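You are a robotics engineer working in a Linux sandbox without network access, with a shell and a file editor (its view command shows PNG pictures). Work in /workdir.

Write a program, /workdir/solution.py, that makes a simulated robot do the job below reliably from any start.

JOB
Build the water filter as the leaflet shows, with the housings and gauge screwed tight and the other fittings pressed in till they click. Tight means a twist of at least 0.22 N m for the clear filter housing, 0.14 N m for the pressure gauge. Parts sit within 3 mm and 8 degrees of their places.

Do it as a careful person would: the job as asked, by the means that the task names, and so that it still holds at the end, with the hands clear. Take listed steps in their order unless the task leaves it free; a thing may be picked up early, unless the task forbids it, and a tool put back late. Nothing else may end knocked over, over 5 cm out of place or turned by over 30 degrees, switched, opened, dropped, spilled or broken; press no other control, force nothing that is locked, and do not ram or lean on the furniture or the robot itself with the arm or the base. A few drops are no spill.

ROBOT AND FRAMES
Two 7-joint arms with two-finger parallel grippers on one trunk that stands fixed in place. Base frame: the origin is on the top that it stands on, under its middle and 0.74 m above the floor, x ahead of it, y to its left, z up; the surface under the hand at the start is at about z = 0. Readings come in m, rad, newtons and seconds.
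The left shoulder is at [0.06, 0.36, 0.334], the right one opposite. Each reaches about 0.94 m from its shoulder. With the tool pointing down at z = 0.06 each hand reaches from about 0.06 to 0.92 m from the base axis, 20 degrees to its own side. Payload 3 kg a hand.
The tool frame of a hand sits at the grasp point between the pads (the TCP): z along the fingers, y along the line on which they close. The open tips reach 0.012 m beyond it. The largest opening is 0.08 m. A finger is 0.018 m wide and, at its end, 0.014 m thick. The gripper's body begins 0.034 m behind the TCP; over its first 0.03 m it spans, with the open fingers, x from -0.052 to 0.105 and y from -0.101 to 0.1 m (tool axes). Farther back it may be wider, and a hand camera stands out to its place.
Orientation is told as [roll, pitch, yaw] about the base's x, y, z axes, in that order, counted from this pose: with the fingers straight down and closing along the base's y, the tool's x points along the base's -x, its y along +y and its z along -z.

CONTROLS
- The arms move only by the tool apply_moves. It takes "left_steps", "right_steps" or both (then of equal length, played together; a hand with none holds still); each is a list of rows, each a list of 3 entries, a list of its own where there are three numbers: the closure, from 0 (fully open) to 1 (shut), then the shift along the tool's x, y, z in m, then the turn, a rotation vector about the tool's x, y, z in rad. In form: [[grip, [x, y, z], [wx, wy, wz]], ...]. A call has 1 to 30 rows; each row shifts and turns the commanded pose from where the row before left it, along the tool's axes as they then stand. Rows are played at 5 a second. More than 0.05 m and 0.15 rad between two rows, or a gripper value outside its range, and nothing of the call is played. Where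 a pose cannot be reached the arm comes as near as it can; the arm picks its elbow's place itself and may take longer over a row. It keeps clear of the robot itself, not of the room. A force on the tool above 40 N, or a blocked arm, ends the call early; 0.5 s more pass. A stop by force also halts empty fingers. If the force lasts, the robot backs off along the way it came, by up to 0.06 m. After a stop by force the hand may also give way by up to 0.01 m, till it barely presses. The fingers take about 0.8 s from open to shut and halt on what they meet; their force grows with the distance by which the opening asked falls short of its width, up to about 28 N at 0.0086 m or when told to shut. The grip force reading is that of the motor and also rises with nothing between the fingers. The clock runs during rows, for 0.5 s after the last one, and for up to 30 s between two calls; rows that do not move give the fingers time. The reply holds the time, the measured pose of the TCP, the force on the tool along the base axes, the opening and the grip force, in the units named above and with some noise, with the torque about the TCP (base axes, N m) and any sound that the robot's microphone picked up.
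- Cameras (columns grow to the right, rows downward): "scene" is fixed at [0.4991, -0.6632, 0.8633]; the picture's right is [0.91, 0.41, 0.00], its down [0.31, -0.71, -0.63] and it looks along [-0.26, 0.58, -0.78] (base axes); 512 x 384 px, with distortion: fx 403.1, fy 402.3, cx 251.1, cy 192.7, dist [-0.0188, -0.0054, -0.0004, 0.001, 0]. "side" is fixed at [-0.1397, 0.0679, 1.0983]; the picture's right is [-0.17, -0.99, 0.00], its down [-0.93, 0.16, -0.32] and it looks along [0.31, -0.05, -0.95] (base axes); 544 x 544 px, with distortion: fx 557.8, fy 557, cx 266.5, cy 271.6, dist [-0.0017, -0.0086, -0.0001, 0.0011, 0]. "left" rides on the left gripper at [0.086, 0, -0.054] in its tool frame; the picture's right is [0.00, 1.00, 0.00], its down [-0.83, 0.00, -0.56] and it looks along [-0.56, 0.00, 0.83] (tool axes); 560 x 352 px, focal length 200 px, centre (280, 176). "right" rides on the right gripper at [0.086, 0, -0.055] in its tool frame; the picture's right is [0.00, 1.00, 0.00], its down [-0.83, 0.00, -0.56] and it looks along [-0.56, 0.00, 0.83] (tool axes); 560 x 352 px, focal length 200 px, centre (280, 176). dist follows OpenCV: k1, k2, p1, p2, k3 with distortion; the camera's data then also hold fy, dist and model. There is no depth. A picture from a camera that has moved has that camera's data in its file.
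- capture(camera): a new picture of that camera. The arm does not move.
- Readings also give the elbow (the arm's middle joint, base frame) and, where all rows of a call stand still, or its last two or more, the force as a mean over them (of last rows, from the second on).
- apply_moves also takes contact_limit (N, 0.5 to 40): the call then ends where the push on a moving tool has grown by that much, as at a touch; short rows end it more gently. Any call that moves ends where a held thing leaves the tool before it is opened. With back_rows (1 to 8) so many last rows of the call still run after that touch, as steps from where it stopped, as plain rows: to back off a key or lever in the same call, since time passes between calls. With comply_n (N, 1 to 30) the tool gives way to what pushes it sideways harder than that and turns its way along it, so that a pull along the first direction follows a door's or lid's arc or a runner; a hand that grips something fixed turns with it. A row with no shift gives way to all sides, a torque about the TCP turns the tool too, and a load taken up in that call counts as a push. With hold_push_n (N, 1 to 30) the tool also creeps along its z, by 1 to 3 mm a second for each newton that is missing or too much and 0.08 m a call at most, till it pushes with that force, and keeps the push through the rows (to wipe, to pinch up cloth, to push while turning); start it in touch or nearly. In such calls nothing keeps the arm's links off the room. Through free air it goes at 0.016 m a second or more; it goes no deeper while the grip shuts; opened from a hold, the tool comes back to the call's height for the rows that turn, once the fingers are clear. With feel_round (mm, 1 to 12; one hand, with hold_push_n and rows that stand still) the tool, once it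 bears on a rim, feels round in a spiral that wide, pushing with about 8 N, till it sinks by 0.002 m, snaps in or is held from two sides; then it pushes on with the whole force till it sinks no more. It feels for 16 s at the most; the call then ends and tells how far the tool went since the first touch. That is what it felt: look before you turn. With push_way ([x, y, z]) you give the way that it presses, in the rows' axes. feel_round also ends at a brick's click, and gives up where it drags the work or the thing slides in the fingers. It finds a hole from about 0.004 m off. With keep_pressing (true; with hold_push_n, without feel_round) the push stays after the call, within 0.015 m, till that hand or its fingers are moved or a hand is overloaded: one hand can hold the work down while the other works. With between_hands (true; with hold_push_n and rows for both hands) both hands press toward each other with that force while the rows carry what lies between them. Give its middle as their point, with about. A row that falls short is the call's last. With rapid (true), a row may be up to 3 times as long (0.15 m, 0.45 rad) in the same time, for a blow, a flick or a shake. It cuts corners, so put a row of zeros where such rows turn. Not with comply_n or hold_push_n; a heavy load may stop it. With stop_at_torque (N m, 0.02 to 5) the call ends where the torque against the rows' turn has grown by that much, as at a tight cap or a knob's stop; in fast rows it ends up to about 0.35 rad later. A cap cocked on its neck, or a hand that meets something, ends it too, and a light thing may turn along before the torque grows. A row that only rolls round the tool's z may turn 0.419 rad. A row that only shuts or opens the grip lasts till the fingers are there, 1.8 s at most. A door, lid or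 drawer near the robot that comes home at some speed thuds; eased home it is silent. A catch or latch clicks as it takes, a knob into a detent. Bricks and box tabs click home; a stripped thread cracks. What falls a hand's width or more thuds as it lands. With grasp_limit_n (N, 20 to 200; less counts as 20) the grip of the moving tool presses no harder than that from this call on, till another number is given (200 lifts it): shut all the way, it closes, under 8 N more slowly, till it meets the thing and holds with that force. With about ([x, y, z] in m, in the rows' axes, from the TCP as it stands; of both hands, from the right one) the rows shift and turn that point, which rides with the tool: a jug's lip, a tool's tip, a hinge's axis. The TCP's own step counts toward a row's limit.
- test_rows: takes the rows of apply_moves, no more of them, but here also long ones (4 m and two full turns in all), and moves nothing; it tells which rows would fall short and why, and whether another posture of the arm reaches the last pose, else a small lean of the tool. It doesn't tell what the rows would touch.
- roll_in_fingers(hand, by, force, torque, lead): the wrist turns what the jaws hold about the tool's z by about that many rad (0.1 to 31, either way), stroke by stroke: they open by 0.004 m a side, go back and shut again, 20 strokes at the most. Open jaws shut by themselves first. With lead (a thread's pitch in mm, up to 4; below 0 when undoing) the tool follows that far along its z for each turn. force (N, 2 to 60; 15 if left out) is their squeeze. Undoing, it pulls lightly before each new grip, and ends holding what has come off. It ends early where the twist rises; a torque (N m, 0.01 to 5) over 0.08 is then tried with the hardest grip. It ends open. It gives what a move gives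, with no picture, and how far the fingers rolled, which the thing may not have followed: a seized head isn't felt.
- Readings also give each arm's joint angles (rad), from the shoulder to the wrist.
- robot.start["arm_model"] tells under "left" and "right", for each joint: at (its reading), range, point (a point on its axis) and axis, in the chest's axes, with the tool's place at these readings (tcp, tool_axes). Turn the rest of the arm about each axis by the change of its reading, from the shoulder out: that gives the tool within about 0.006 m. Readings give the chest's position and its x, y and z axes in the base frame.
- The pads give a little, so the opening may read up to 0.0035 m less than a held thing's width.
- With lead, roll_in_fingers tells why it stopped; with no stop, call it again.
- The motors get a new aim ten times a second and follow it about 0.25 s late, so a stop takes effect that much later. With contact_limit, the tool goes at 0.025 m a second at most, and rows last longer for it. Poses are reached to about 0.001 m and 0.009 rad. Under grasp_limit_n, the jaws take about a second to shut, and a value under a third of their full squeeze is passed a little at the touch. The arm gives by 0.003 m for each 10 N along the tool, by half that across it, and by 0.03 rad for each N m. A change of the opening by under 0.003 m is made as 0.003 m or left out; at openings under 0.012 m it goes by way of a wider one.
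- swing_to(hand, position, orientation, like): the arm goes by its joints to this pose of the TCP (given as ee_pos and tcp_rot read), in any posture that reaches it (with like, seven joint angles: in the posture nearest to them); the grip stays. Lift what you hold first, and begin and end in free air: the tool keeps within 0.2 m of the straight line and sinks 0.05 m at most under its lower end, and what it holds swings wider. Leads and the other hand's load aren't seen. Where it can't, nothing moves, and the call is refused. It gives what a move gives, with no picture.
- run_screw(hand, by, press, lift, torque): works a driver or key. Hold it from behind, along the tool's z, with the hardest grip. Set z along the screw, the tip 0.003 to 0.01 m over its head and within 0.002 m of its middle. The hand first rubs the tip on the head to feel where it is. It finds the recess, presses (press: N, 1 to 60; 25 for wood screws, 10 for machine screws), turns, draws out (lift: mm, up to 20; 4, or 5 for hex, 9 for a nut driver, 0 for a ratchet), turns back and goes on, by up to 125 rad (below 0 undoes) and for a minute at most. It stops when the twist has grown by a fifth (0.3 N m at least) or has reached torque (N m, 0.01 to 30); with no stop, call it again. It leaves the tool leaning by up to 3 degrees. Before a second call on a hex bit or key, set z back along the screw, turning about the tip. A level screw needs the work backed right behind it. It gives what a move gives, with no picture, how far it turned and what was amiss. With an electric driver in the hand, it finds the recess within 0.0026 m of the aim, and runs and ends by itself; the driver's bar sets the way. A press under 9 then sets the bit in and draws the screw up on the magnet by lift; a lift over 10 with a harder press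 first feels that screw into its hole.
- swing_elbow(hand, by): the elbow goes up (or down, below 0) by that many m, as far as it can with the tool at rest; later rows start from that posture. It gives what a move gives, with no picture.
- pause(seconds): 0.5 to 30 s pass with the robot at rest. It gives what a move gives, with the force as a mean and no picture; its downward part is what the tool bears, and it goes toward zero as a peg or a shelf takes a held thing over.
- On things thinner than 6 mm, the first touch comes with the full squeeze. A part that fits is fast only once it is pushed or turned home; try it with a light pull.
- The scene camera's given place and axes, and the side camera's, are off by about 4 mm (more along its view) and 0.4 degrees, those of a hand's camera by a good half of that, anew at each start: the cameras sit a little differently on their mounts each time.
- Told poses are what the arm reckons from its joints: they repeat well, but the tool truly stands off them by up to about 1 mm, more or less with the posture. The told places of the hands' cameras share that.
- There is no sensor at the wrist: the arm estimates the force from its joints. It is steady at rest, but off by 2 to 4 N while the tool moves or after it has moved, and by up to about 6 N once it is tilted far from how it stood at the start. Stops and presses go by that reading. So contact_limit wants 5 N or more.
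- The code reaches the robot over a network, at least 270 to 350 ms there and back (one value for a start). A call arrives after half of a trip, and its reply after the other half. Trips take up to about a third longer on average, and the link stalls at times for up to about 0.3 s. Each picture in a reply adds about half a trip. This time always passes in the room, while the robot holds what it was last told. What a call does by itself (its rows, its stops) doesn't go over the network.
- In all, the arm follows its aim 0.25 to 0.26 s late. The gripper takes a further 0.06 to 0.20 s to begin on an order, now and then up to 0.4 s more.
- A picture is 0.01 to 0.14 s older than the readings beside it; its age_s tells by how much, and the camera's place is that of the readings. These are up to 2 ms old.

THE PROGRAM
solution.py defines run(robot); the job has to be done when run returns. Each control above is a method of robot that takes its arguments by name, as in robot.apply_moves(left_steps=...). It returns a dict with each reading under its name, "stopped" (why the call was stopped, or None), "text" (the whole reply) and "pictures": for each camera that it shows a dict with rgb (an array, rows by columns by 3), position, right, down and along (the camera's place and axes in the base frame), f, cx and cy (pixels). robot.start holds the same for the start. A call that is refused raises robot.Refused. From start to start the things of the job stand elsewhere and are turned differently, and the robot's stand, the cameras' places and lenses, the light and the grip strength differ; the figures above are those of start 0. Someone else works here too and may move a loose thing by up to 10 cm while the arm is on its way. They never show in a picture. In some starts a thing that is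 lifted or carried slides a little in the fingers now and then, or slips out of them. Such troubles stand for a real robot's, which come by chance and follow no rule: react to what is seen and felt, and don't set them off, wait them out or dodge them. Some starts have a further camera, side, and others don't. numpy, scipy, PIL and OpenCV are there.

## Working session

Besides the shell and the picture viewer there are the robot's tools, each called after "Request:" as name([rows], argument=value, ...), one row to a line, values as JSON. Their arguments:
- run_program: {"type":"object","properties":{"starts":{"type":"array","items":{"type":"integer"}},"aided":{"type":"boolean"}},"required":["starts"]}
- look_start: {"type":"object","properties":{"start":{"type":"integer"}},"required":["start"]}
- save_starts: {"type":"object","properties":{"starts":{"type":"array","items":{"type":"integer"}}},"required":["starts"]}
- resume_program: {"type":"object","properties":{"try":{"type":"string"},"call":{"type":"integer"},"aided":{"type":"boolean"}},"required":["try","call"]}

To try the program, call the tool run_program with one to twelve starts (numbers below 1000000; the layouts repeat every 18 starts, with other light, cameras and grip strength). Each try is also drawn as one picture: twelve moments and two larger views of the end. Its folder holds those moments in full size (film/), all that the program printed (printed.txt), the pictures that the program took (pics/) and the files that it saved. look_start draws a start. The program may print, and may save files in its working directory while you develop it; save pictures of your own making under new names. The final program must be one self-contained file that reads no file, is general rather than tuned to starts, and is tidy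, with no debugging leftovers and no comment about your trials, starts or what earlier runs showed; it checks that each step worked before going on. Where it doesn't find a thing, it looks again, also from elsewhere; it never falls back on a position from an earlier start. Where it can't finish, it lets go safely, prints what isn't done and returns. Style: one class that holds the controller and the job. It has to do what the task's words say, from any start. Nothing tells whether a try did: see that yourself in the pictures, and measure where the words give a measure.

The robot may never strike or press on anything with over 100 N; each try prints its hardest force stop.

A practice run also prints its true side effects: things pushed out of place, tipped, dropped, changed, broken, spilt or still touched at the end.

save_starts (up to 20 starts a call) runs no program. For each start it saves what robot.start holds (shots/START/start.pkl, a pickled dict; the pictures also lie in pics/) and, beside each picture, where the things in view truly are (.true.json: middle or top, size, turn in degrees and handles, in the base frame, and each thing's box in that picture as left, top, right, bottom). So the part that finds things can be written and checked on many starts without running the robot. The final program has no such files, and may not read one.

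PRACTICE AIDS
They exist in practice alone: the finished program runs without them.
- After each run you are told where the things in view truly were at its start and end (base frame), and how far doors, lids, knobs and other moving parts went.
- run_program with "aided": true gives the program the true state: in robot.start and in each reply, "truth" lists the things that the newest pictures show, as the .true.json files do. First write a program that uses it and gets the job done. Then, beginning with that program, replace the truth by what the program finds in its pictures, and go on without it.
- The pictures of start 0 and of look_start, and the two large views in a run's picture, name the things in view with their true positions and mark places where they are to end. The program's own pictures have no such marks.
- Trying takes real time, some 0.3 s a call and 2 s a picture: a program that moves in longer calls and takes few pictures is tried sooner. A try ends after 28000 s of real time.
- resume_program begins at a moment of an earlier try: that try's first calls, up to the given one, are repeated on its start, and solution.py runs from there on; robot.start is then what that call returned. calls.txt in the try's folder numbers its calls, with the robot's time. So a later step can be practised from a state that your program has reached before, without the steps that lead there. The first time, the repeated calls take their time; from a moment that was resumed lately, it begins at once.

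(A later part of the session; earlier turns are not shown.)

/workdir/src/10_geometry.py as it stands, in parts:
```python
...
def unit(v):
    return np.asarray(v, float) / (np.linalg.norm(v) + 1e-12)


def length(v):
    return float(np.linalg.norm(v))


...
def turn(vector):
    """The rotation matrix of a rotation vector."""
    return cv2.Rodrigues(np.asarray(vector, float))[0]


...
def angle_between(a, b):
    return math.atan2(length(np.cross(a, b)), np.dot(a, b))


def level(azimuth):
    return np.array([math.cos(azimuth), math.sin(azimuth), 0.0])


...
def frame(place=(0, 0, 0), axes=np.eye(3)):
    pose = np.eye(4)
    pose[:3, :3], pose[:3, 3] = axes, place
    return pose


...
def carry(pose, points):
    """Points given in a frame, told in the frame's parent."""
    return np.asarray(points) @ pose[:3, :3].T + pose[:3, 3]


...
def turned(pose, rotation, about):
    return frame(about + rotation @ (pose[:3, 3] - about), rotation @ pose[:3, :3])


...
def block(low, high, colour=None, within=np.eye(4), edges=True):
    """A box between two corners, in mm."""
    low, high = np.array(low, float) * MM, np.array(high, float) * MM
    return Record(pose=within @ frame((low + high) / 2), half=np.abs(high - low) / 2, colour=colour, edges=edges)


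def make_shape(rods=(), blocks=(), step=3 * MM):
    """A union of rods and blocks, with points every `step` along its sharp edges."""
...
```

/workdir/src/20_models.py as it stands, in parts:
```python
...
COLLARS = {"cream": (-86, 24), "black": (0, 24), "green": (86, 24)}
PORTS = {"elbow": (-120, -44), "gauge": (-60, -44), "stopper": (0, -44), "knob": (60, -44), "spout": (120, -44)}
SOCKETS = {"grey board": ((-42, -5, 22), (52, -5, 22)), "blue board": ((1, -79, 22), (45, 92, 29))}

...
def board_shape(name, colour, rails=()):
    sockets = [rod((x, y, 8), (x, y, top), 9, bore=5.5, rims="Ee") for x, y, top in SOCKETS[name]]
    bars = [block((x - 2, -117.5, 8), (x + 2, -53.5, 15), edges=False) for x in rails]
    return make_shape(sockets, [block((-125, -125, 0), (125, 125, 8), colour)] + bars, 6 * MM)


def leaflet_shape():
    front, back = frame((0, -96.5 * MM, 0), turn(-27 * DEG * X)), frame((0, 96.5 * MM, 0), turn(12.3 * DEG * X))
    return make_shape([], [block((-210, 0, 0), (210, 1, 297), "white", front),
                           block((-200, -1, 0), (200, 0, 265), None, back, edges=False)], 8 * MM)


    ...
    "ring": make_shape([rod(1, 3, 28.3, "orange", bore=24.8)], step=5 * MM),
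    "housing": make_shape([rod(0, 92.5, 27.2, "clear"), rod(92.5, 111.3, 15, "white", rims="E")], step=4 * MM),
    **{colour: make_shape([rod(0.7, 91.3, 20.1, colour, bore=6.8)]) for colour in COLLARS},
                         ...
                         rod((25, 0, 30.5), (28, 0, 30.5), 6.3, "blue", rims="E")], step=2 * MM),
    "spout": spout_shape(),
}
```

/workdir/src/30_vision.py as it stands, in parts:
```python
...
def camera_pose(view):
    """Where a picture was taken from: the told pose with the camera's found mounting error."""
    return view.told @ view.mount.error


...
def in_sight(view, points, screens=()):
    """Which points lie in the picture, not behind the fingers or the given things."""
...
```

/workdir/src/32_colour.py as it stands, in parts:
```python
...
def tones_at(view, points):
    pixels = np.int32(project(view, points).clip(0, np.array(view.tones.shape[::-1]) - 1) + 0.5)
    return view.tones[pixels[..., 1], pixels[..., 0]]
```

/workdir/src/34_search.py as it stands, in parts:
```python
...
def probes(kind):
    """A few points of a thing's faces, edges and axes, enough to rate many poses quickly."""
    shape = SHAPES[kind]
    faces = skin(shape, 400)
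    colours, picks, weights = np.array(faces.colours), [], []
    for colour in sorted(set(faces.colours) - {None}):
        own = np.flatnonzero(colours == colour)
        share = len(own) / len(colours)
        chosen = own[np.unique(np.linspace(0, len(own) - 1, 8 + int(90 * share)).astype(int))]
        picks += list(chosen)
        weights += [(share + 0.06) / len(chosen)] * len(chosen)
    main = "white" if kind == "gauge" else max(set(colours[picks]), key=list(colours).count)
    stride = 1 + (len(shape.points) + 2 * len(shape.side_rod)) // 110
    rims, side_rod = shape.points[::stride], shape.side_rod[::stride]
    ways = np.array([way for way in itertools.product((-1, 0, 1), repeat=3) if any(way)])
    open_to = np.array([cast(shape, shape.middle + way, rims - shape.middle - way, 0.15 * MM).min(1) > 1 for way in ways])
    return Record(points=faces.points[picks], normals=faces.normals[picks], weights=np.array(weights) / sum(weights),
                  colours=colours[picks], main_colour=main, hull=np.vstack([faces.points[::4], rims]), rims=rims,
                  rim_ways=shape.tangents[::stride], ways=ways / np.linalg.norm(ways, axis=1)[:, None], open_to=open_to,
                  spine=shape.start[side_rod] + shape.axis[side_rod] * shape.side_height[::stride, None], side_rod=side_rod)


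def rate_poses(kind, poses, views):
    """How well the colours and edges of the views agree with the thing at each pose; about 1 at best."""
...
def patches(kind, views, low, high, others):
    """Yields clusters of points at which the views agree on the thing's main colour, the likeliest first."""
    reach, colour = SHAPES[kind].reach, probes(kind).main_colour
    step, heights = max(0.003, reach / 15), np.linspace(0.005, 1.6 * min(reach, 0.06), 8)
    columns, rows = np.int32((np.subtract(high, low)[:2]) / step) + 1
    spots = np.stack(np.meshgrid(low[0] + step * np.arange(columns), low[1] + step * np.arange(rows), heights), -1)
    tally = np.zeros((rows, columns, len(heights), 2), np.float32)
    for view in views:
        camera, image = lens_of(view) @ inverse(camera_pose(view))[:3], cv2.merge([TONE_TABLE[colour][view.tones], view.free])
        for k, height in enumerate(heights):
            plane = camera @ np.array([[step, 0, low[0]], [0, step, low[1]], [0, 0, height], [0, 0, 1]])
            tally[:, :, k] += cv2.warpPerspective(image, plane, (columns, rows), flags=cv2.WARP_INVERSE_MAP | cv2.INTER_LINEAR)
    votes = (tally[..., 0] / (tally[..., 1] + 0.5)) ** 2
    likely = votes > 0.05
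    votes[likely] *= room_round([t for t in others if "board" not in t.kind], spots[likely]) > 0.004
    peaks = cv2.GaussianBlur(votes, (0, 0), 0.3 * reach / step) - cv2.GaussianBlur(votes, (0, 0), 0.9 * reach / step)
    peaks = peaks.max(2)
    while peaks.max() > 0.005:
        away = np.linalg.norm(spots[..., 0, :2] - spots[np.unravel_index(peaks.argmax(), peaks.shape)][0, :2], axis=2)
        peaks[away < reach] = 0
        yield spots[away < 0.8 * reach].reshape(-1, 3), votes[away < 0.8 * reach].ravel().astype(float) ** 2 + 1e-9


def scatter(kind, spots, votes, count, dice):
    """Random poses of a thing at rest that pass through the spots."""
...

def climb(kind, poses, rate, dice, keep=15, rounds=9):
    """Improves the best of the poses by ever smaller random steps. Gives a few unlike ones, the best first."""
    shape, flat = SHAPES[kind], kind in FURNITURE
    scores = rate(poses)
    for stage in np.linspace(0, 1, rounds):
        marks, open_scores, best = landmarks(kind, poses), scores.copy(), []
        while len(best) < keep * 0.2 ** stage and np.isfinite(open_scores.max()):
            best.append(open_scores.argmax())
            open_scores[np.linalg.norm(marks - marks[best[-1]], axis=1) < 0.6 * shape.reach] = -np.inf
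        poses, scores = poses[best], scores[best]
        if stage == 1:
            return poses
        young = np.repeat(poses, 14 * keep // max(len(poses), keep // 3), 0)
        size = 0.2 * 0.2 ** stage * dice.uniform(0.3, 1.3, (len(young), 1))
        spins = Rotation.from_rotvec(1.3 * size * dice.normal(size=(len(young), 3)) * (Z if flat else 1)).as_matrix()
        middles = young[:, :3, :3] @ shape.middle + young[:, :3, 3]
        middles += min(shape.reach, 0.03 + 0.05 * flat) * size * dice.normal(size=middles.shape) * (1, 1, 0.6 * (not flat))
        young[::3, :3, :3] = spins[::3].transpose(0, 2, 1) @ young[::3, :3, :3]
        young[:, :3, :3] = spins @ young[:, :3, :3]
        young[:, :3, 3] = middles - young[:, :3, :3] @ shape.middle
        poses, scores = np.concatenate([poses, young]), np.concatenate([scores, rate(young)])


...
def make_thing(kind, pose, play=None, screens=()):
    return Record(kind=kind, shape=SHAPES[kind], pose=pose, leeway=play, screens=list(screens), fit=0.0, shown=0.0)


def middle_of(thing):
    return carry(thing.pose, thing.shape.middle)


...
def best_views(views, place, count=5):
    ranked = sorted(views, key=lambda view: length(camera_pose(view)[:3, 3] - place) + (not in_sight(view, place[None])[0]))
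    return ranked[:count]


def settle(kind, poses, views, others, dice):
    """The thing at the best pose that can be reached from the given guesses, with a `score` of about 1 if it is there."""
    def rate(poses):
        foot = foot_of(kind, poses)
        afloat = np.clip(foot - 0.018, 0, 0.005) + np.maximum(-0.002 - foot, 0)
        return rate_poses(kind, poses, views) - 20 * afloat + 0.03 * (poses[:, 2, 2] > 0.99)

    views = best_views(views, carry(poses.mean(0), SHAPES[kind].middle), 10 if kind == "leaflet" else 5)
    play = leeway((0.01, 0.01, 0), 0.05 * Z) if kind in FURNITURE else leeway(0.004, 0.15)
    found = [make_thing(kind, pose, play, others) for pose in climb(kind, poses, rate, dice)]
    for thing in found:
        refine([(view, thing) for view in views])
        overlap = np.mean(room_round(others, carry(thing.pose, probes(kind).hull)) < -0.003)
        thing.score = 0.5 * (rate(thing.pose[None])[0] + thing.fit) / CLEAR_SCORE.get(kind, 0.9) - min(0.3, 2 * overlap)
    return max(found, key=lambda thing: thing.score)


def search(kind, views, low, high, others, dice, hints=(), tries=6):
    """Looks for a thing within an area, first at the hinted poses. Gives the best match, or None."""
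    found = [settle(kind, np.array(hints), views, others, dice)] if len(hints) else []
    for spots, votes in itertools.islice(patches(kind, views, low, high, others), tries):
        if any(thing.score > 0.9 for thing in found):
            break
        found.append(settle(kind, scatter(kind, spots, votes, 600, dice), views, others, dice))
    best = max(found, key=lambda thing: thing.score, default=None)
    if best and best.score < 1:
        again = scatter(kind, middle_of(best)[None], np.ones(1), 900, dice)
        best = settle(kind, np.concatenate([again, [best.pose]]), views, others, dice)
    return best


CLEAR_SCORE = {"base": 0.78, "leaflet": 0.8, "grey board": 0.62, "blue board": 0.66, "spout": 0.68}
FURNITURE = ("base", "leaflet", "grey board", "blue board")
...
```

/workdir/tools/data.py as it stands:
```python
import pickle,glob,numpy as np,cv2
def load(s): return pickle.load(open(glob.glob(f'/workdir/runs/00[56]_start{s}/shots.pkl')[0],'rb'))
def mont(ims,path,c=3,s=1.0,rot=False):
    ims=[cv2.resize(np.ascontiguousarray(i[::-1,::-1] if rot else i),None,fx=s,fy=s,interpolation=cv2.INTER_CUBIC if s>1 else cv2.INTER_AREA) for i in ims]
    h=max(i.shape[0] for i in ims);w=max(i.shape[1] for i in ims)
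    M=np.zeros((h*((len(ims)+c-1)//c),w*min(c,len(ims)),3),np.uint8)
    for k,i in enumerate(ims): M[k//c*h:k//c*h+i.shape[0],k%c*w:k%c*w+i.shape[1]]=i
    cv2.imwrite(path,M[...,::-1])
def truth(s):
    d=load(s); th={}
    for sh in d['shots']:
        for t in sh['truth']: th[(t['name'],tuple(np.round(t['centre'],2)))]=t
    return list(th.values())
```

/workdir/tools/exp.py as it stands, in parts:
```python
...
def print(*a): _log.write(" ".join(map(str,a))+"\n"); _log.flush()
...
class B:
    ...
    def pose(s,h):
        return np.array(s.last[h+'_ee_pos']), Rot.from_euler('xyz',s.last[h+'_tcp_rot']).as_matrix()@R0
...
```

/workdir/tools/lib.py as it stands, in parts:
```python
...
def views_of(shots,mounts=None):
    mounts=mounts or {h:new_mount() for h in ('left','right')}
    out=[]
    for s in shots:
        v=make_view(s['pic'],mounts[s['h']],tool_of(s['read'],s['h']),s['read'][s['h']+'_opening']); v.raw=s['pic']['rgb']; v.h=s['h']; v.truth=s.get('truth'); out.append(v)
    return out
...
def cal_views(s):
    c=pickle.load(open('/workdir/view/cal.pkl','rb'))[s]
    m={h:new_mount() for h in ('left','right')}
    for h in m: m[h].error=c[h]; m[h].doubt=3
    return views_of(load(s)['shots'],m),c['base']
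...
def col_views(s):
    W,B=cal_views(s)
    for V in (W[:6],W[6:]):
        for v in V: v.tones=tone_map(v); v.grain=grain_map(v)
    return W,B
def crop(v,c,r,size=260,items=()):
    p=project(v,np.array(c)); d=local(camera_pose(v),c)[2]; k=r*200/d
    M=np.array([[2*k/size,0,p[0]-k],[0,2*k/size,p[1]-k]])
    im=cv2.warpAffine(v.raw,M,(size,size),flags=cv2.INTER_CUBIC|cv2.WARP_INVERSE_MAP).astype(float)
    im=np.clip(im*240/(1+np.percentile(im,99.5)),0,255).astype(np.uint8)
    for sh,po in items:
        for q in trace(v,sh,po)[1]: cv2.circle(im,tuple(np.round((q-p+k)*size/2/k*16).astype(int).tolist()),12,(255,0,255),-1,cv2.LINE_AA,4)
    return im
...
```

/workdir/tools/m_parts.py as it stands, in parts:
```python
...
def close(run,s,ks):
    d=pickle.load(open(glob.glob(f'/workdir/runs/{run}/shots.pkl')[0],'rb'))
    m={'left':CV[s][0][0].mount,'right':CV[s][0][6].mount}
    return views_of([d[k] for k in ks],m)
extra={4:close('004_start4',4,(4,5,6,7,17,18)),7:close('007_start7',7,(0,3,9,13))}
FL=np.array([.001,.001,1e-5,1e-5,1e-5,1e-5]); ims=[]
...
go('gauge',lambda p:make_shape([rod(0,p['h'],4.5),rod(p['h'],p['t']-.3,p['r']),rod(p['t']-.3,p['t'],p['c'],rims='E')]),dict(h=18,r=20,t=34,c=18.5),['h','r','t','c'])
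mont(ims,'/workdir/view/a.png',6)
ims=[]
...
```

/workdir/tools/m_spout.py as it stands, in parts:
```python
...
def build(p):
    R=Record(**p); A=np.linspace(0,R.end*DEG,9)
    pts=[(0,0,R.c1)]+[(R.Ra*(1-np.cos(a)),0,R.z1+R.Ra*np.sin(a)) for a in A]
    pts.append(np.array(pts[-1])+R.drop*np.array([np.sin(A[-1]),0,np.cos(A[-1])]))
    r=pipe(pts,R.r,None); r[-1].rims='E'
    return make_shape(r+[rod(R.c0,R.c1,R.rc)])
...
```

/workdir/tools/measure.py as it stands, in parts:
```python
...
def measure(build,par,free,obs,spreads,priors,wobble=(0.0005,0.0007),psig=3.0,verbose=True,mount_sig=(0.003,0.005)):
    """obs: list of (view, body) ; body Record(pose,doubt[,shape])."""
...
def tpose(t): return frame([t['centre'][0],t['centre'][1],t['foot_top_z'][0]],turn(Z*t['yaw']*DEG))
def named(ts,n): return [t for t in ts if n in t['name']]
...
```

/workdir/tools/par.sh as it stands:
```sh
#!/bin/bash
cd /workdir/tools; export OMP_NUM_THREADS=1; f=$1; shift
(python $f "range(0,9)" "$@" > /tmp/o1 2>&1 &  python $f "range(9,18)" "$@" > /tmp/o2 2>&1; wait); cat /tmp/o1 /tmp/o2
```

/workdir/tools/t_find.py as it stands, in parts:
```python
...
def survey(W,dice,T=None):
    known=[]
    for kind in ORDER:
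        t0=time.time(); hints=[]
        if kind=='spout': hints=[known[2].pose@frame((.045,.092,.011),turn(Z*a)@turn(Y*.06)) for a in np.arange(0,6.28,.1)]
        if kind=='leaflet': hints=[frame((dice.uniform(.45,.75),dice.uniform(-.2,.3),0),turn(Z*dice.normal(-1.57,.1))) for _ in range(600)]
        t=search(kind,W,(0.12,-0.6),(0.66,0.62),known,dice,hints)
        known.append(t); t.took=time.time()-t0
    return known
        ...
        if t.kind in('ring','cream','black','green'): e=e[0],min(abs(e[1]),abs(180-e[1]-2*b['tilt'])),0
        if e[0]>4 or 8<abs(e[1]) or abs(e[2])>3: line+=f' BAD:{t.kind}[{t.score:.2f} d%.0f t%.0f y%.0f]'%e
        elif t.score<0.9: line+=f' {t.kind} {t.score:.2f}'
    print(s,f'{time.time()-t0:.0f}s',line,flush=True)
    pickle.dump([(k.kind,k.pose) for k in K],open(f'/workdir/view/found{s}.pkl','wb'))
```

```bash
cd /workdir/tools && cat > m_all.py <<'E'
from measure import *
import sys
CV={s:cal_views(s) for s in range(18)}
F={s:pickle.load(open(f'/workdir/view/found{s}.pkl','rb')) for s in range(18)}
def close(run,s,ks):
    d=pickle.load(open(glob.glob(f'/workdir/runs/{run}/shots.pkl')[0],'rb'))
    m={'left':CV[s][0][0].mount,'right':CV[s][0][6].mount}
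    return views_of([d[k] for k in ks],m)
extra={4:close('004_start4',4,(4,5,6,7,17,18)),7:close('007_start7',7,(0,3,9,13)),1:close('009_start1',1,(0,))}
ims=[]; TT={s:truth(s) for s in range(18)}
def go(name,build,par,free=None,lim=0.36,r=None):
    obs=[];show=[]
    for s in range(18):
        K=[make_thing(k,p) for k,p in F[s]]
        for t in K:
            if t.kind!=name: continue
            tt=min(named(TT[s],name.replace('board','parts')),key=lambda b:length(b['centre']-middle_of(t)))
            if length(tt['centre']-middle_of(t))>0.004 or abs(angle_between(t.pose[:3,2],Z)/DEG-tt['tilt'])>20 or s==11 and name=='blue board': continue
            b=Record(pose=t.pose,doubt=np.array([.002]*3+[.1]*3),screens=[k for k in K if k is not t])
            if tt['tilt']==0: b.pose=tpose(tt); b.doubt=np.array([.001,.001,1e-5,1e-5,1e-5,.02])
            for v in CV[s][0]+extra.get(s,[]):
                d=length(camera_pose(v)[:3,3]-tt['centre'])
                if d<lim and (name=='leaflet' or in_sight(v,np.array([tt['centre']]))[0]): obs.append((v,b)); show.append((d,len(obs)-1))
    print(name,len(obs),end=' '); measure(build,par,free or list(par),obs,[3,2,2,1.5,1.5,1,1,1] if name not in FURNITURE else [5,4,3,3,2,2,1.5,1,1],None)
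    for d,k in sorted(show)[:3]: v,b=obs[k]; S=build(par); ims.append(crop(v,carry(b.pose,S.middle),S.reach*1.1,300,[(S,b.pose)]))
R=lambda p:Record(**p)
def elbow(p):
    p=R(p); return make_shape([rod(0,p.h,p.s),rod(p.h,p.t,p.r,rims='S'),rod(p.t,p.u,p.c,rims='E'),rod((7,0,p.z),(p.x,0,p.z),p.a,rims='E'),rod((p.x,0,p.z),(p.e,0,p.z),p.b,rims='E')],step=.002)
go('elbow',elbow,dict(h=11,s=4.7,t=37,r=9,u=39,c=7,z=30.5,x=25,a=7.3,e=28,b=6.3))
go('gauge',lambda p:make_shape([rod(0,p['n'],4.5),rod(p['n'],p['h'],p['k']),rod(p['h'],p['t']-.5,20,rims='S'),rod(p['t']-.5,p['t'],p['c'],rims='E')]),dict(n=11,k=7,h=18,t=34,c=17.8))
go('knob',lambda p:make_shape([rod(0,p['h'],p['r'],rims='S'),rod(p['h'],p['t'],p['c'],rims='E')],step=.002),dict(h=18.5,r=14.4,t=20.5,c=13.3))
go('stopper',lambda p:make_shape([rod(0,p['h'],p['s']),rod(p['h'],p['t'],p['r'])],step=.0015),dict(h=10.3,s=4.4,t=25.2,r=7.9))
go('housing',lambda p:make_shape([rod(p['z'],p['h'],p['r']),rod(p['h'],p['t'],p['c'],rims='E')]),dict(z=0,h=92.5,r=27.2,t=111.3,c=15))
go('grey board',lambda p:make_shape([rod((p[a],p[b],8),(p[a],p[b],p['t']),p['r'],bore=p['b'],rims='Ee') for a,b in(('x1','y1'),('x2','y2'))],[block((-p['w'],-p['w'],0),(p['w'],p['w'],8))]),dict(x1=-42,y1=-5,x2=52,y2=-5,t=22,r=9,b=5.5,w=125))
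go('blue board',lambda p:make_shape([rod((p[a],p[b],8),(p[a],p[b],p[t]),p[r],bore=5.5,rims='Ee') for a,b,t,r in(('x1','y1','t1','r1'),('x2','y2','t2','r2'))],[block((-p['w'],-p['w'],0),(p['w'],p['w'],8))]),dict(x1=1,y1=-79,x2=45,y2=92,t1=22,t2=29,r1=9,r2=9,w=125))
def leaf(p):
    return make_shape([],[block((-p['w'],0,p['z']),(p['w'],1,p['h']),None,frame((0,p['y']*MM,0),turn(-p['a']*DEG*X)))],.008)
go('leaflet',leaf,dict(w=210,z=0,h=297,y=-96.5,a=27),lim=0.8)
mont(ims,'/workdir/view/a.png',6)
E
OMP_NUM_THREADS=1 python m_all.py
```

```text
elbow 56 median res 0.221 h=12.58(0.20) s=4.73(0.11) t=37.00(3.00) r=9.16(0.09) u=38.86(0.23) c=5.92(0.47) z=28.92(0.22) x=24.37(0.20) a=7.69(0.08) e=27.88(0.23) b=6.17(0.24)
gauge 46 median res 0.15 n=11.00(3.00) k=7.00(3.00) h=20.29(0.74) t=33.83(0.66) c=17.79(0.06)
knob 58 median res 0.298 h=18.50(3.00) r=14.37(0.09) t=19.74(0.30) c=13.66(0.08)
stopper 70 median res 0.243 h=10.58(0.41) s=4.23(0.19) t=24.62(0.37) r=7.82(0.05)
housing 170 median res 0.343 z=-0.74(0.36) h=92.93(0.36) r=27.33(0.03) t=111.00(0.36) c=15.35(0.05)
grey board 50 median res 0.264 x1=-41.95(0.12) y1=-4.95(0.12) x2=52.05(0.14) y2=-5.03(0.13) t=22.56(0.23) r=4.90(0.07) b=4.95(0.08) w=124.24(0.11)
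blue board 42 median res 0.194 x1=0.14(0.16) y1=-80.05(0.20) x2=44.45(0.22) y2=91.33(0.31) t1=20.90(0.47) t2=31.00(1.05) r1=4.93(0.13) r2=10.48(0.15) w=124.58(0.12)
leaflet 227 median res 0.121 w=210.56(0.10) z=5.68(0.53) h=297.00(3.00) y=-98.89(0.39) a=29.92(0.12)
```

View /workdir/view/a.png

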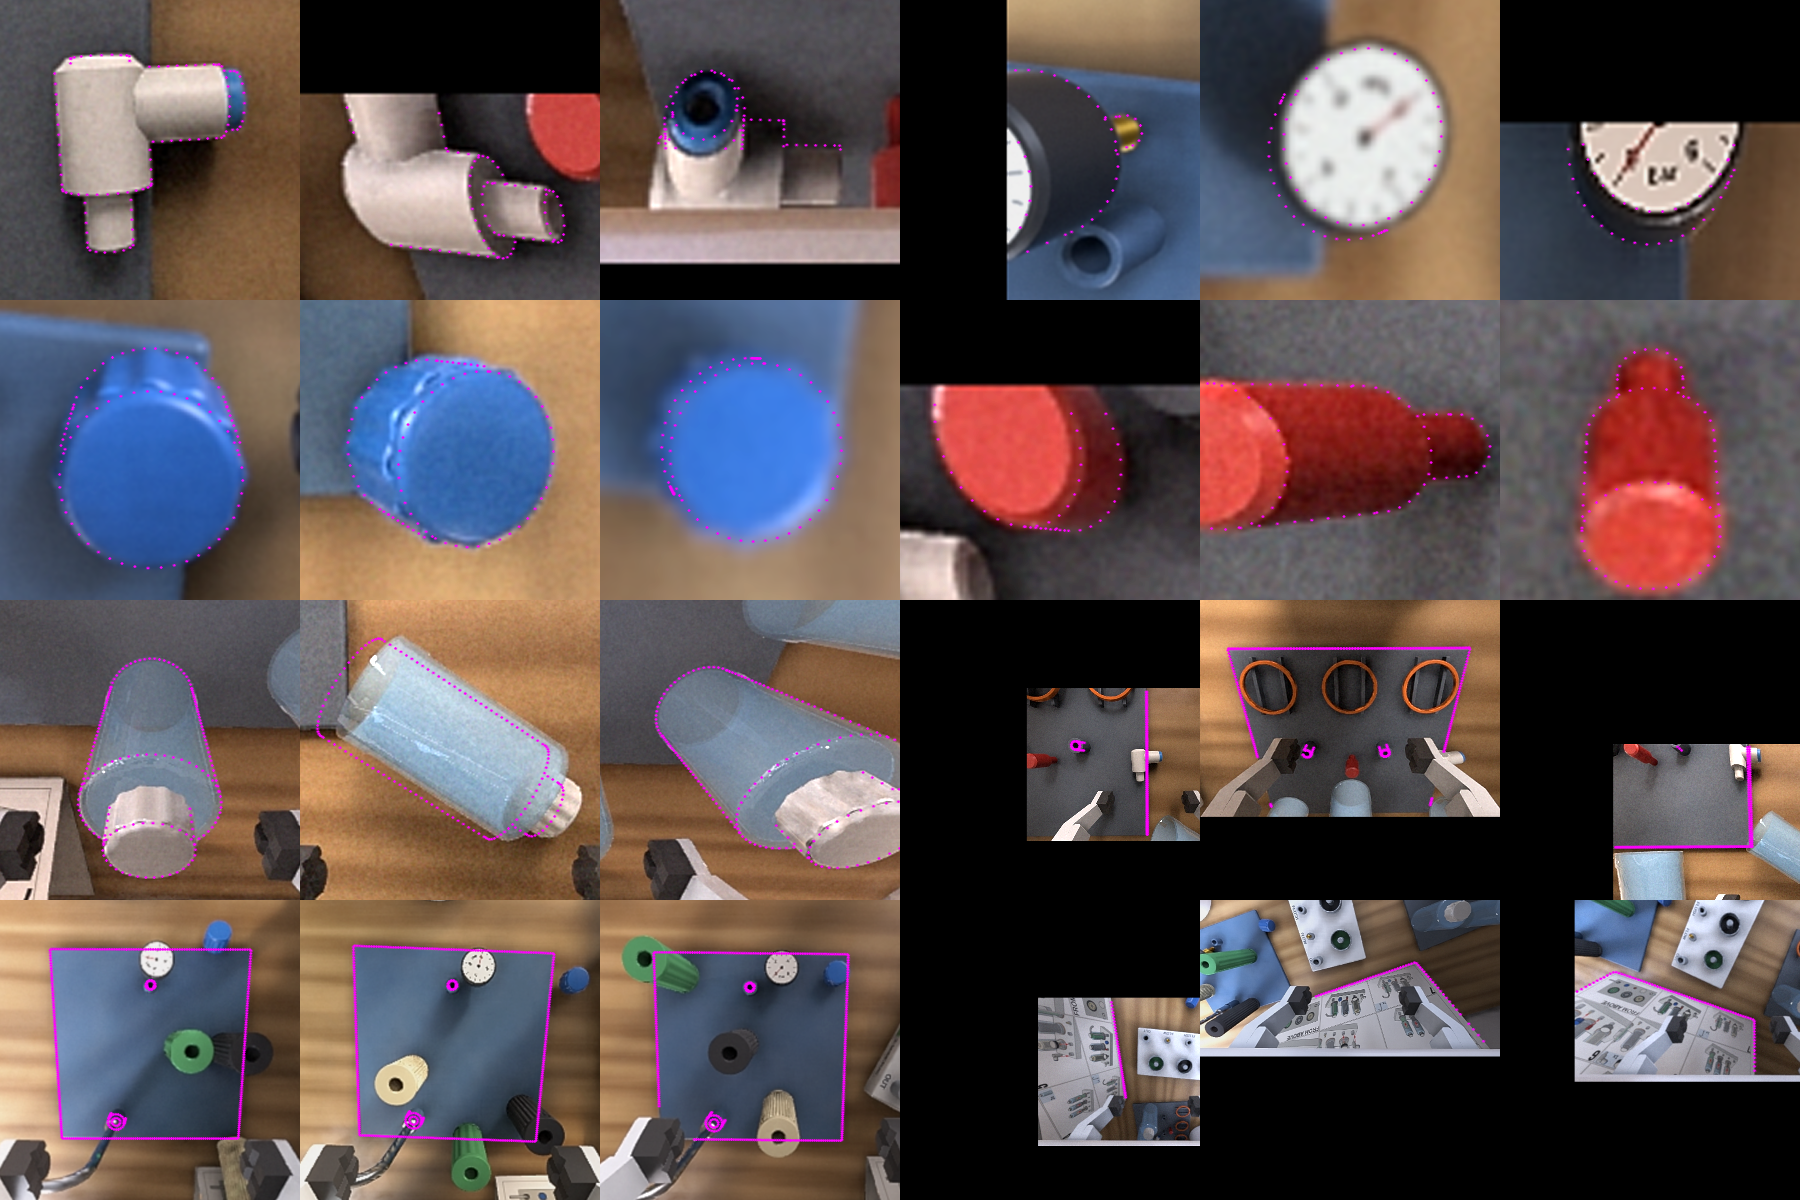

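```bash
cd /workdir && python - <<'E'
s=open('src/20_models.py').read()
a=s.index('    "housing": make_shape'); b=s.index('    "spout": spout_shape')
s=s[:a]+'''    "housing": make_shape([rod(0, 11, 27.3, rims="S"), rod(11, 93, 27.3, "clear", rims="E"),
                           rod(93, 111.3, 15.3, "white", rims="E")], step=4 * MM),
    **{colour: make_shape([rod(0.7, 91.3, 20.1, colour, bore=6.8)]) for colour in COLLARS},
    "stopper": make_shape([rod(0, 10.5, 4.3, "red"), rod(10.5, 25, 7.85, "red")], step=1.5 * MM),
    "knob": make_shape([rod(0, 12, 14.4, "blue", bore=4.5, rims="Ss"), rod(12, 18.5, 14.4, "blue", rims=""),
                        rod(18.5, 20.2, 13.5, "blue", rims="E")], step=2 * MM),
    "gauge": make_shape([rod(0, 12, 4.5, rims="S"), rod(12, 20, 6.5, rims=""), rod(20, 33.5, 20, "black"),
                         rod(33.5, 34, 17.8, "white", rims="E")]),
    "elbow": make_shape([rod(0, 12, 4.7, "white", rims="S"), rod(12, 36.5, 9.1, "white", rims="S"),
                         rod(36.5, 39, 6.5, "white", rims="E"), rod((7, 0, 29), (24.5, 0, 29), 7.6, "white", rims="E"),
                         rod((24.5, 0, 29), (28, 0, 29), 6.2, "blue", rims="E")], step=2 * MM),
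'''+s[b:]
s=s.replace("((1, -79, 22), (45, 92, 29))","((0, -80, 21), (45, 92, 29))").replace("top), 9, bore=5.5, rims=\"Ee\")","top), 7.5, bore=5, rims=\"e\")")
s=s.replace("frame((0, -96.5 * MM, 0), turn(-27 * DEG * X)), frame((0, 96.5 * MM, 0), turn(12.3 * DEG * X))","frame((0, -99 * MM, 0), turn(-30 * DEG * X)), frame((0, 96.5 * MM, 0), turn(9.5 * DEG * X))").replace("block((-210, 0, 0), (210, 1, 297)","block((-210.5, 0, 5.5), (210.5, 1, 303)")
s=s.replace("block((-125, -125, 0), (125, 125, 8), colour)","block((-124.5, -124.5, 0), (124.5, 124.5, 8), colour)")
open('src/20_models.py','w').write(s)
s=open('src/34_search.py').read()
s=s.replace('''    if best and best.score < 1:
        again = scatter(kind, middle_of(best)[None], np.ones(1), 900, dice)
        best = settle(kind, np.concatenate([again, [best.pose]]), views, others, dice)
''','''    if best:
        again = scatter(kind, middle_of(best)[None], np.ones(1), 900 if best.score < 1 else 200, dice)
        flips = [turned(best.pose, turn(math.pi * axis), middle_of(best)) for axis in best.pose[:3, :3].T]
        best = settle(kind, np.concatenate([again, flips[2 * (kind in FURNITURE):], [best.pose]]), views, others, dice)
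''')
s=s.replace('''        return rate_poses(kind, poses, views) - 20 * afloat + 0.03 * (poses[:, 2, 2] > 0.99)''','''        averted = (poses[:, 0, 1] < 0.7) * (kind in FURNITURE[1:])
        return rate_poses(kind, poses, views) - 20 * afloat - averted + 0.03 * (poses[:, 2, 2] > 0.99)''')
s=s.replace('"spout": 0.68}','"spout": 0.68, "elbow": 0.75}')
open('src/34_search.py','w').write(s)
s=open('tools/t_find.py').read()
s=s.replace("        t=search(kind,W,(0.12,-0.6),(0.66,0.62),known,dice,hints)\n","""        lo,hi=(0.12,-0.6),(0.66,0.62)
        if len(known)>3:
            c=known[1 if kind in ('housing','ring','stopper','elbow') else 2].pose[:3,3]; lo,hi=c-0.2,c+0.2
        t=search(kind,W,lo,hi,known,dice,hints)
        if not t or t.score<0.8: t=max([x for x in (t,search(kind,W,(0.12,-0.6),(0.66,0.62),known,dice,hints,12)) if x],key=lambda t:t.score)
""")
s=s.replace("line+=f' BAD:{t.kind}[{t.score:.2f} d%.0f t%.0f y%.0f]'%e","""
            line+=f' BAD:{t.kind}[{t.score:.2f} d%.0f t%.0f y%.0f]'%e
            mont([crop(v,b['centre'],t.shape.reach*1.3,220,[(t.shape,t.pose)]) for v in best_views(W,np.array(b['centre']),4)],f'/tmp/bad_{s}_{t.kind[:4]}.png',4)""")
open('tools/t_find.py','w').write(s)
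E
cat > tools/bad.sh <<'E'
cd /workdir/tools; python -c "
from data import *
import os
F=sorted(glob.glob('/tmp/bad_*.png'))[:14]; print(*[f[9:-4] for f in F])
if F: mont([cv2.imread(f)[...,::-1] for f in F],'/workdir/view/a.png',2)
for f in glob.glob('/tmp/bad_*.png'): os.remove(f)"
E
tools/par.sh t_find.py; bash tools/bad.sh
```

```text
0 10s  BAD:gauge[0.52 d309 t-23 y-0]
1 7s 
2 7s 
3 8s 
4 6s 
5 7s  BAD:spout[1.03 d4 t0 y-0]
6 8s 
7 7s 
8 8s  housing 0.89 housing 0.89
9 8s  stopper 0.83
10 9s  BAD:elbow[0.87 d152 t-17 y0]
11 7s 
12 7s  stopper 0.82
13 11s  grey board 0.87 stopper 0.77
14 8s  BAD:leaflet[0.85 d15 t0 y0] elbow 0.90
15 7s  BAD:blue board[0.99 d22 t0 y-0] BAD:spout[0.94 d6 t-0 y0]
16 8s 
17 8s  BAD:housing[0.93 d19 t-3 y0]
0_gaug 10_elbo 14_leaf 15_blue 15_spou 17_hous 5_spou
```

View /workdir/view/a.png

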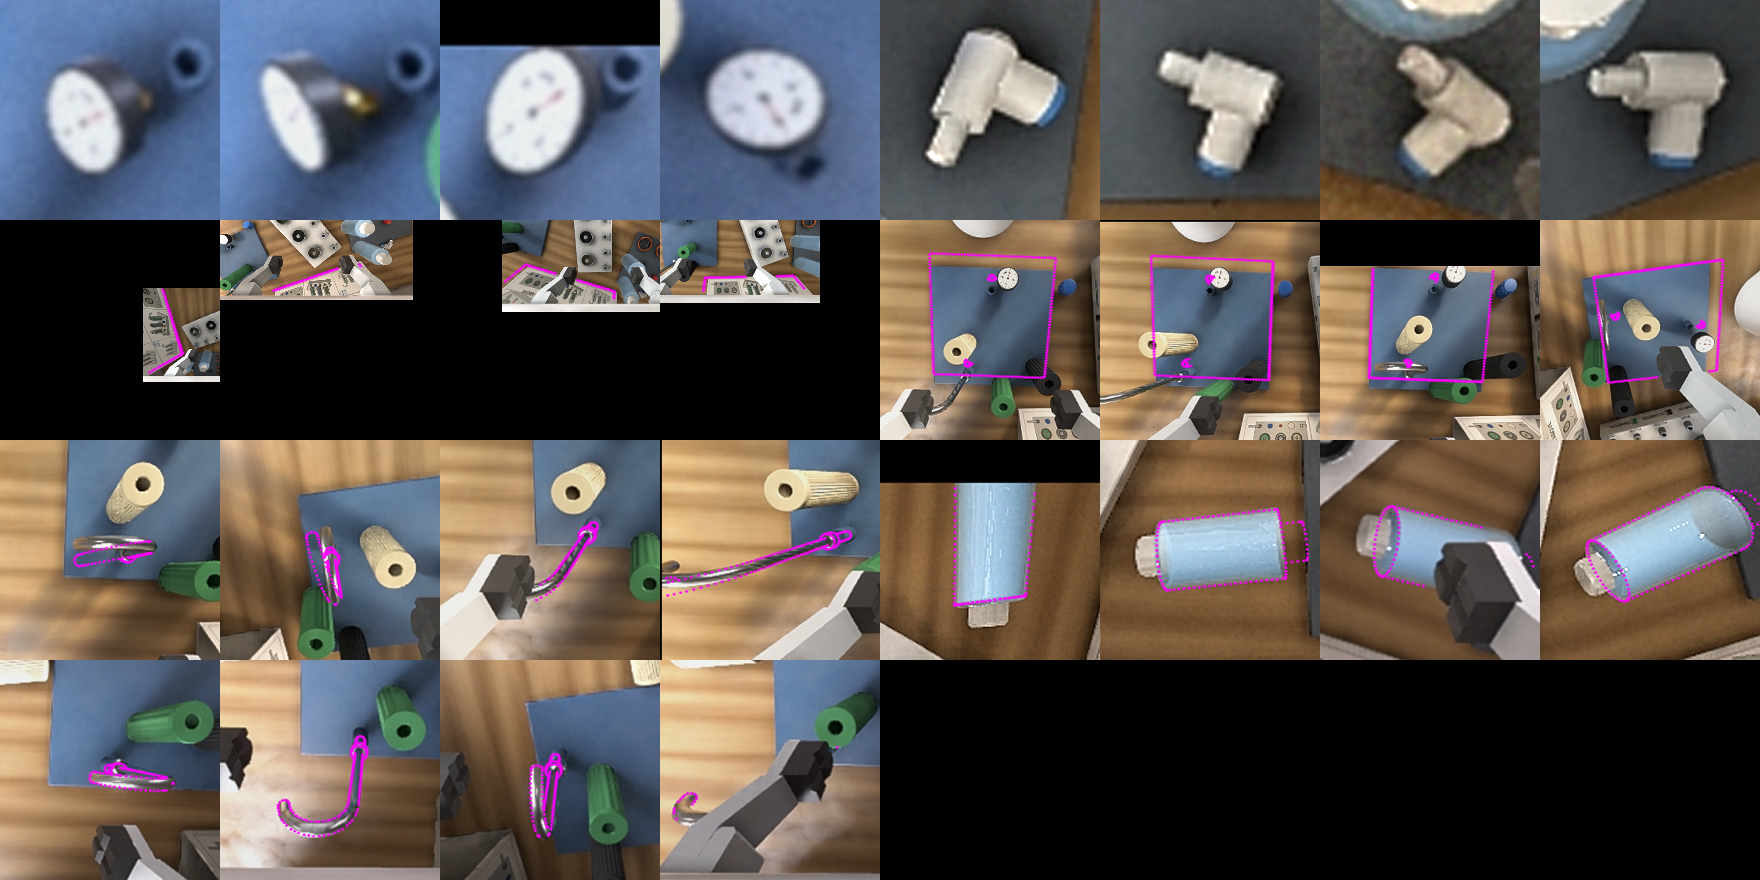

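```bash
cd /workdir && python - <<'E'
s=open('src/34_search.py').read()
a=s.index("        size = 0.2 * 0.2 ** stage"); b=s.index("        poses, scores = np.concatenate([poses, young])")
s=s[:a]+'''        steps = 0.25 * 0.25 ** stage * dice.standard_t(3, (len(young), 6)) * (dice.random((len(young), 6)) < 0.6)
        steps *= (0.08, 0.08, 0, 0, 0, 0.5) if flat else np.append(shape.half.clip(0.012, 0.04), (1.3, 1.3, 1.3))
        change = np.tile(np.eye(4), (len(young), 1, 1))
        change[:, :3, :3] = Rotation.from_rotvec(steps[:, 3:]).as_matrix()
        pivots = dice.choice(probes(kind).points, (2, len(young))).mean(0)
        change[:, :3, 3] = steps[:, :3] + pivots - np.einsum("nij,nj->ni", change[:, :3, :3], pivots)
        young = young @ change
'''+s[b:]
s=s.replace('''        flips = [turned(best.pose, turn(math.pi * axis), middle_of(best)) for axis in best.pose[:3, :3].T]
        best = settle(kind, np.concatenate([again, flips[2 * (kind in FURNITURE):], [best.pose]]), views, others, dice)''','''        flips = [best.pose @ turned(np.eye(4), turn(math.pi * axis), best.shape.middle + slide * MM * Z)
                 for axis in ([Z] if kind in FURNITURE else [X, Y, Z, unit(X + Z), unit(X - Z)]) for slide in (-9, -4, 0, 4)]
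        best = settle(kind, np.concatenate([again, flips, [best.pose]]), views, others, dice)''')
s=s.replace("(share + 0.06) / len","(share + 0.18) / len")
s=s.replace("keep=15, rounds=9","keep=15, rounds=11")
open('src/34_search.py','w').write(s)
E
cat > /tmp/f.py <<'E'
import sys; sys.path.insert(0,'/workdir/tools')
from measure import *
for s,kind,bi in((0,'gauge',2),(10,'elbow',1),(3,'elbow',1),(7,'cream',2)):
    W,B=col_views(s); K=[make_thing(k,p) for k,p in pickle.load(open(f'/workdir/view/found{s}.pkl','rb'))]; O=[k for k in K if k.kind!=kind]
    c=K[bi].pose[:3,3]; dice=np.random.default_rng(0); print(named(truth(s),kind)[0]['centre'])
    for sp,vo in itertools.islice(patches(kind,W,c-.2,c+.2,O),5):
        t=settle(kind,scatter(kind,sp,vo,600,dice),W,O,dice); print('  ',(vo@sp/vo.sum()).round(3),round(vo.max(),2),round(t.score,2),round(t.fit,2),middle_of(t).round(3))
E
OMP_NUM_THREADS=1 python /tmp/f.py
```

```text
[0.214, -0.356, 0.022]
   [ 0.099 -0.317  0.025] 0.62 0.45 0.27 [ 0.097 -0.325  0.016]
   [ 0.465 -0.257  0.03 ] 0.69 0.46 0.21 [ 0.465 -0.258  0.032]
   [ 0.447 -0.253  0.027] 0.71 0.45 0.21 [ 0.465 -0.258  0.033]
   [ 0.434 -0.141  0.032] 0.75 0.54 0.31 [ 0.454 -0.156  0.027]
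   [ 0.086 -0.296  0.021] 0.61 0.45 0.27 [ 0.094 -0.321  0.016]
[0.395, 0.154, 0.016]
   [0.494 0.065 0.026] 0.77 0.79 0.35 [0.483 0.049 0.022]
   [0.493 0.025 0.023] 0.76 0.81 0.37 [0.486 0.044 0.021]
   [0.494 0.109 0.027] 0.77 0.62 0.3 [0.506 0.102 0.025]
   [0.113 0.324 0.024] 0.66 0.58 0.21 [0.122 0.334 0.034]
   [0.495 0.202 0.031] 0.71 0.75 0.33 [0.498 0.182 0.013]
[0.362, 0.488, 0.016]
   [0.362 0.48  0.019] 0.66 1.04 0.6 [0.362 0.487 0.016]
   [0.319 0.2   0.042] 0.78 0.47 0.38 [0.333 0.178 0.017]
   [0.256 0.187 0.042] 0.75 0.25 0.2 [0.266 0.169 0.029]
   [0.556 0.246 0.021] 0.76 0.68 0.36 [0.553 0.208 0.023]
   [0.535 0.243 0.029] 0.76 0.7 0.3 [0.536 0.228 0.019]
[0.295, -0.476, 0.054]
   [ 0.153 -0.583  0.034] 0.5 0.38 0.2 [ 0.162 -0.595  0.04 ]
   [ 0.295 -0.584  0.049] 0.57 0.51 0.29 [ 0.298 -0.582  0.02 ]
   [ 0.477 -0.584  0.052] 0.49 0.49 0.22 [ 0.447 -0.613  0.019]
   [ 0.296 -0.473  0.045] 0.57 1.17 0.84 [ 0.296 -0.477  0.055]
   [ 0.251 -0.586  0.042] 0.58 0.53 0.36 [ 0.258 -0.563  0.027]
```

```bash
cd /workdir && python - <<'E'
s=open('src/34_search.py').read()
s=s.replace('''    peaks = cv2.GaussianBlur(votes, (0, 0), 0.3 * reach / step) - cv2.GaussianBlur(votes, (0, 0), 0.9 * reach / step)
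    peaks = peaks.max(2)
''','''    wider = cv2.getStructuringElement(cv2.MORPH_ELLIPSE, (2 * int(1.1 * reach / step) + 1,) * 2)
    peaks = cv2.morphologyEx(cv2.GaussianBlur(votes, (0, 0), 0.25 * reach / step), cv2.MORPH_TOPHAT, wider).max(2)
''')
s=s.replace('''        thing.score = 0.5 * (rate(thing.pose[None])[0] + thing.fit) / CLEAR_SCORE.get(kind, 0.9) - min(0.3, 2 * overlap)
''','''        halo = middle_of(thing) + 1.2 * thing.shape.reach * np.array([level(k * math.pi / 8) for k in range(16)])
        alike = np.mean([TONE_TABLE[probes(kind).main_colour][tones_at(view, halo)] for view in views])
        thing.score = (rate(thing.pose[None])[0] + thing.fit - 0.4 * alike) / CLEAR_SCORE.get(kind, 1.75) - min(0.3, 2 * overlap)
''')
s=s.replace('{"base": 0.78, "leaflet": 0.8, "grey board": 0.62, "blue board": 0.66, "spout": 0.68, "elbow": 0.75}','{"base": 1.5, "leaflet": 1.6, "grey board": 1.3, "blue board": 1.45, "spout": 1.3, "elbow": 1.5}')
open('src/34_search.py','w').write(s)
E
tools/par.sh t_find.py; tools/par.sh t_find.py 2 | grep BAD; bash tools/bad.sh
```

```text
0 11s  BAD:gauge[0.62 d277 t16 y0]
1 8s 
2 7s 
3 8s  spout 0.89
4 8s 
5 8s 
6 9s  elbow 0.86
7 11s 
8 9s  housing 0.90
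9 10s  grey board 0.89 stopper 0.84 BAD:spout[1.11 d4 t-3 y0]
10 11s  BAD:elbow[0.76 d159 t-30 y0]
11 7s 
12 8s  stopper 0.89
13 13s  grey board 0.83 stopper 0.79
14 7s  elbow 0.88
15 9s 
16 9s 
17 7s 
0 11s  BAD:gauge[0.46 d698 t29 y0]
3 9s  BAD:spout[1.01 d239 t97 y-0]
5 8s  BAD:spout[1.13 d9 t3 y-0]
10 11s  BAD:elbow[0.77 d155 t-21 y0]
15 9s  elbow 0.90 BAD:spout[1.12 d4 t-0 y0]
0_gaug 10_elbo 15_spou 3_spou 5_spou 9_spou
```

View /workdir/view/a.png

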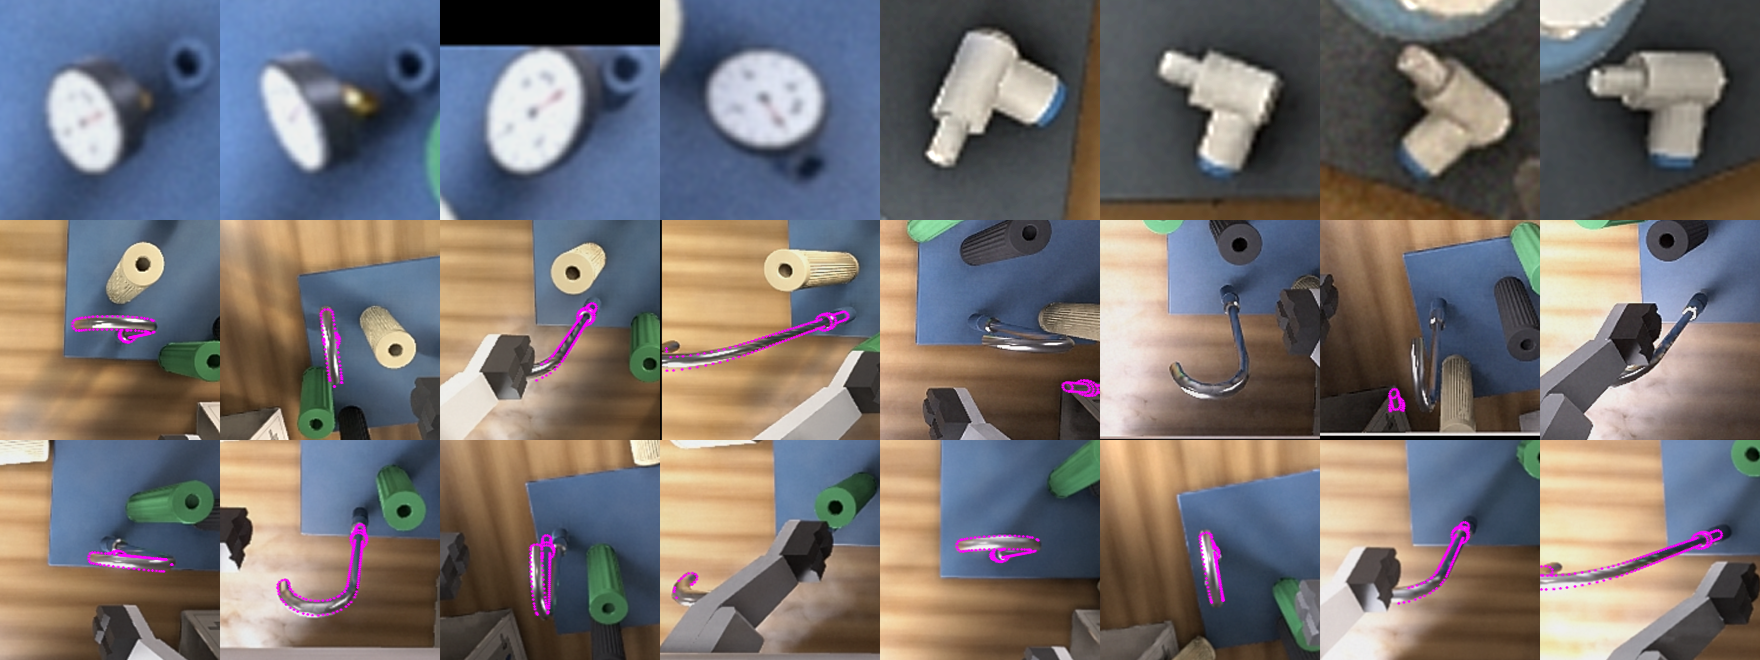

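```bash
cd /workdir && cat > /tmp/b.py <<'E'
import sys; sys.path.insert(0,'/workdir/tools')
from measure import *
ims=[]
for run in ('008_start79','010_start55'):
  d=pickle.load(open(f'/workdir/runs/{run}/shots.pkl','rb'))
  for k,v in enumerate(views_of(d)):
    t=named(v.truth,'spout')
    if t and t[0]['tilt']<20:
        t=t[0]; Rm=turn(Z*t['yaw']*DEG)@turn(Y*t['tilt']*DEG); P=frame(np.array(t['centre'])-Rm@[0.027,0,0.080],Rm); c=carry(P,(0,0,.022))
        if in_sight(v,c[None])[0]: ims.append(crop(v,c,0.035,300,[(SHAPES['spout'],P)]*(k%2))); print(run,k,d[k]['tag'],t['centre'],t['tilt'])
mont(ims[:12],'/workdir/view/a.png',6)
E
OMP_NUM_THREADS=1 python /tmp/b.py
```

```text
008_start79 0 spout [0.418, -0.48, 0.089] 4
008_start79 1 spout [0.418, -0.48, 0.089] 4
008_start79 2 before [0.418, -0.48, 0.089] 4
008_start79 3 grip [0.418, -0.48, 0.089] 4
008_start79 4 held [0.358, -0.141, 0.27] 4
008_start79 6 own [0.358, -0.142, 0.27] 4
008_start79 8 own [0.344, -0.134, 0.27] 4
008_start79 10 own [0.342, -0.131, 0.27] 4
010_start55 0 before [0.456, -0.276, 0.089] 4
010_start55 1 grip [0.455, -0.276, 0.089] 4
010_start55 2 held [0.334, -0.121, 0.279] 1
010_start55 3 side [0.336, -0.127, 0.281] 3
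010_start55 4 side [0.34, -0.14, 0.31] 3
010_start55 5 down [0.463, 0.042, 0.133] 2
010_start55 6 tw [0.463, 0.042, 0.133] 2
010_start55 7 tw [0.465, 0.045, 0.133] 2
010_start55 8 tw [0.466, 0.048, 0.133] 2
```

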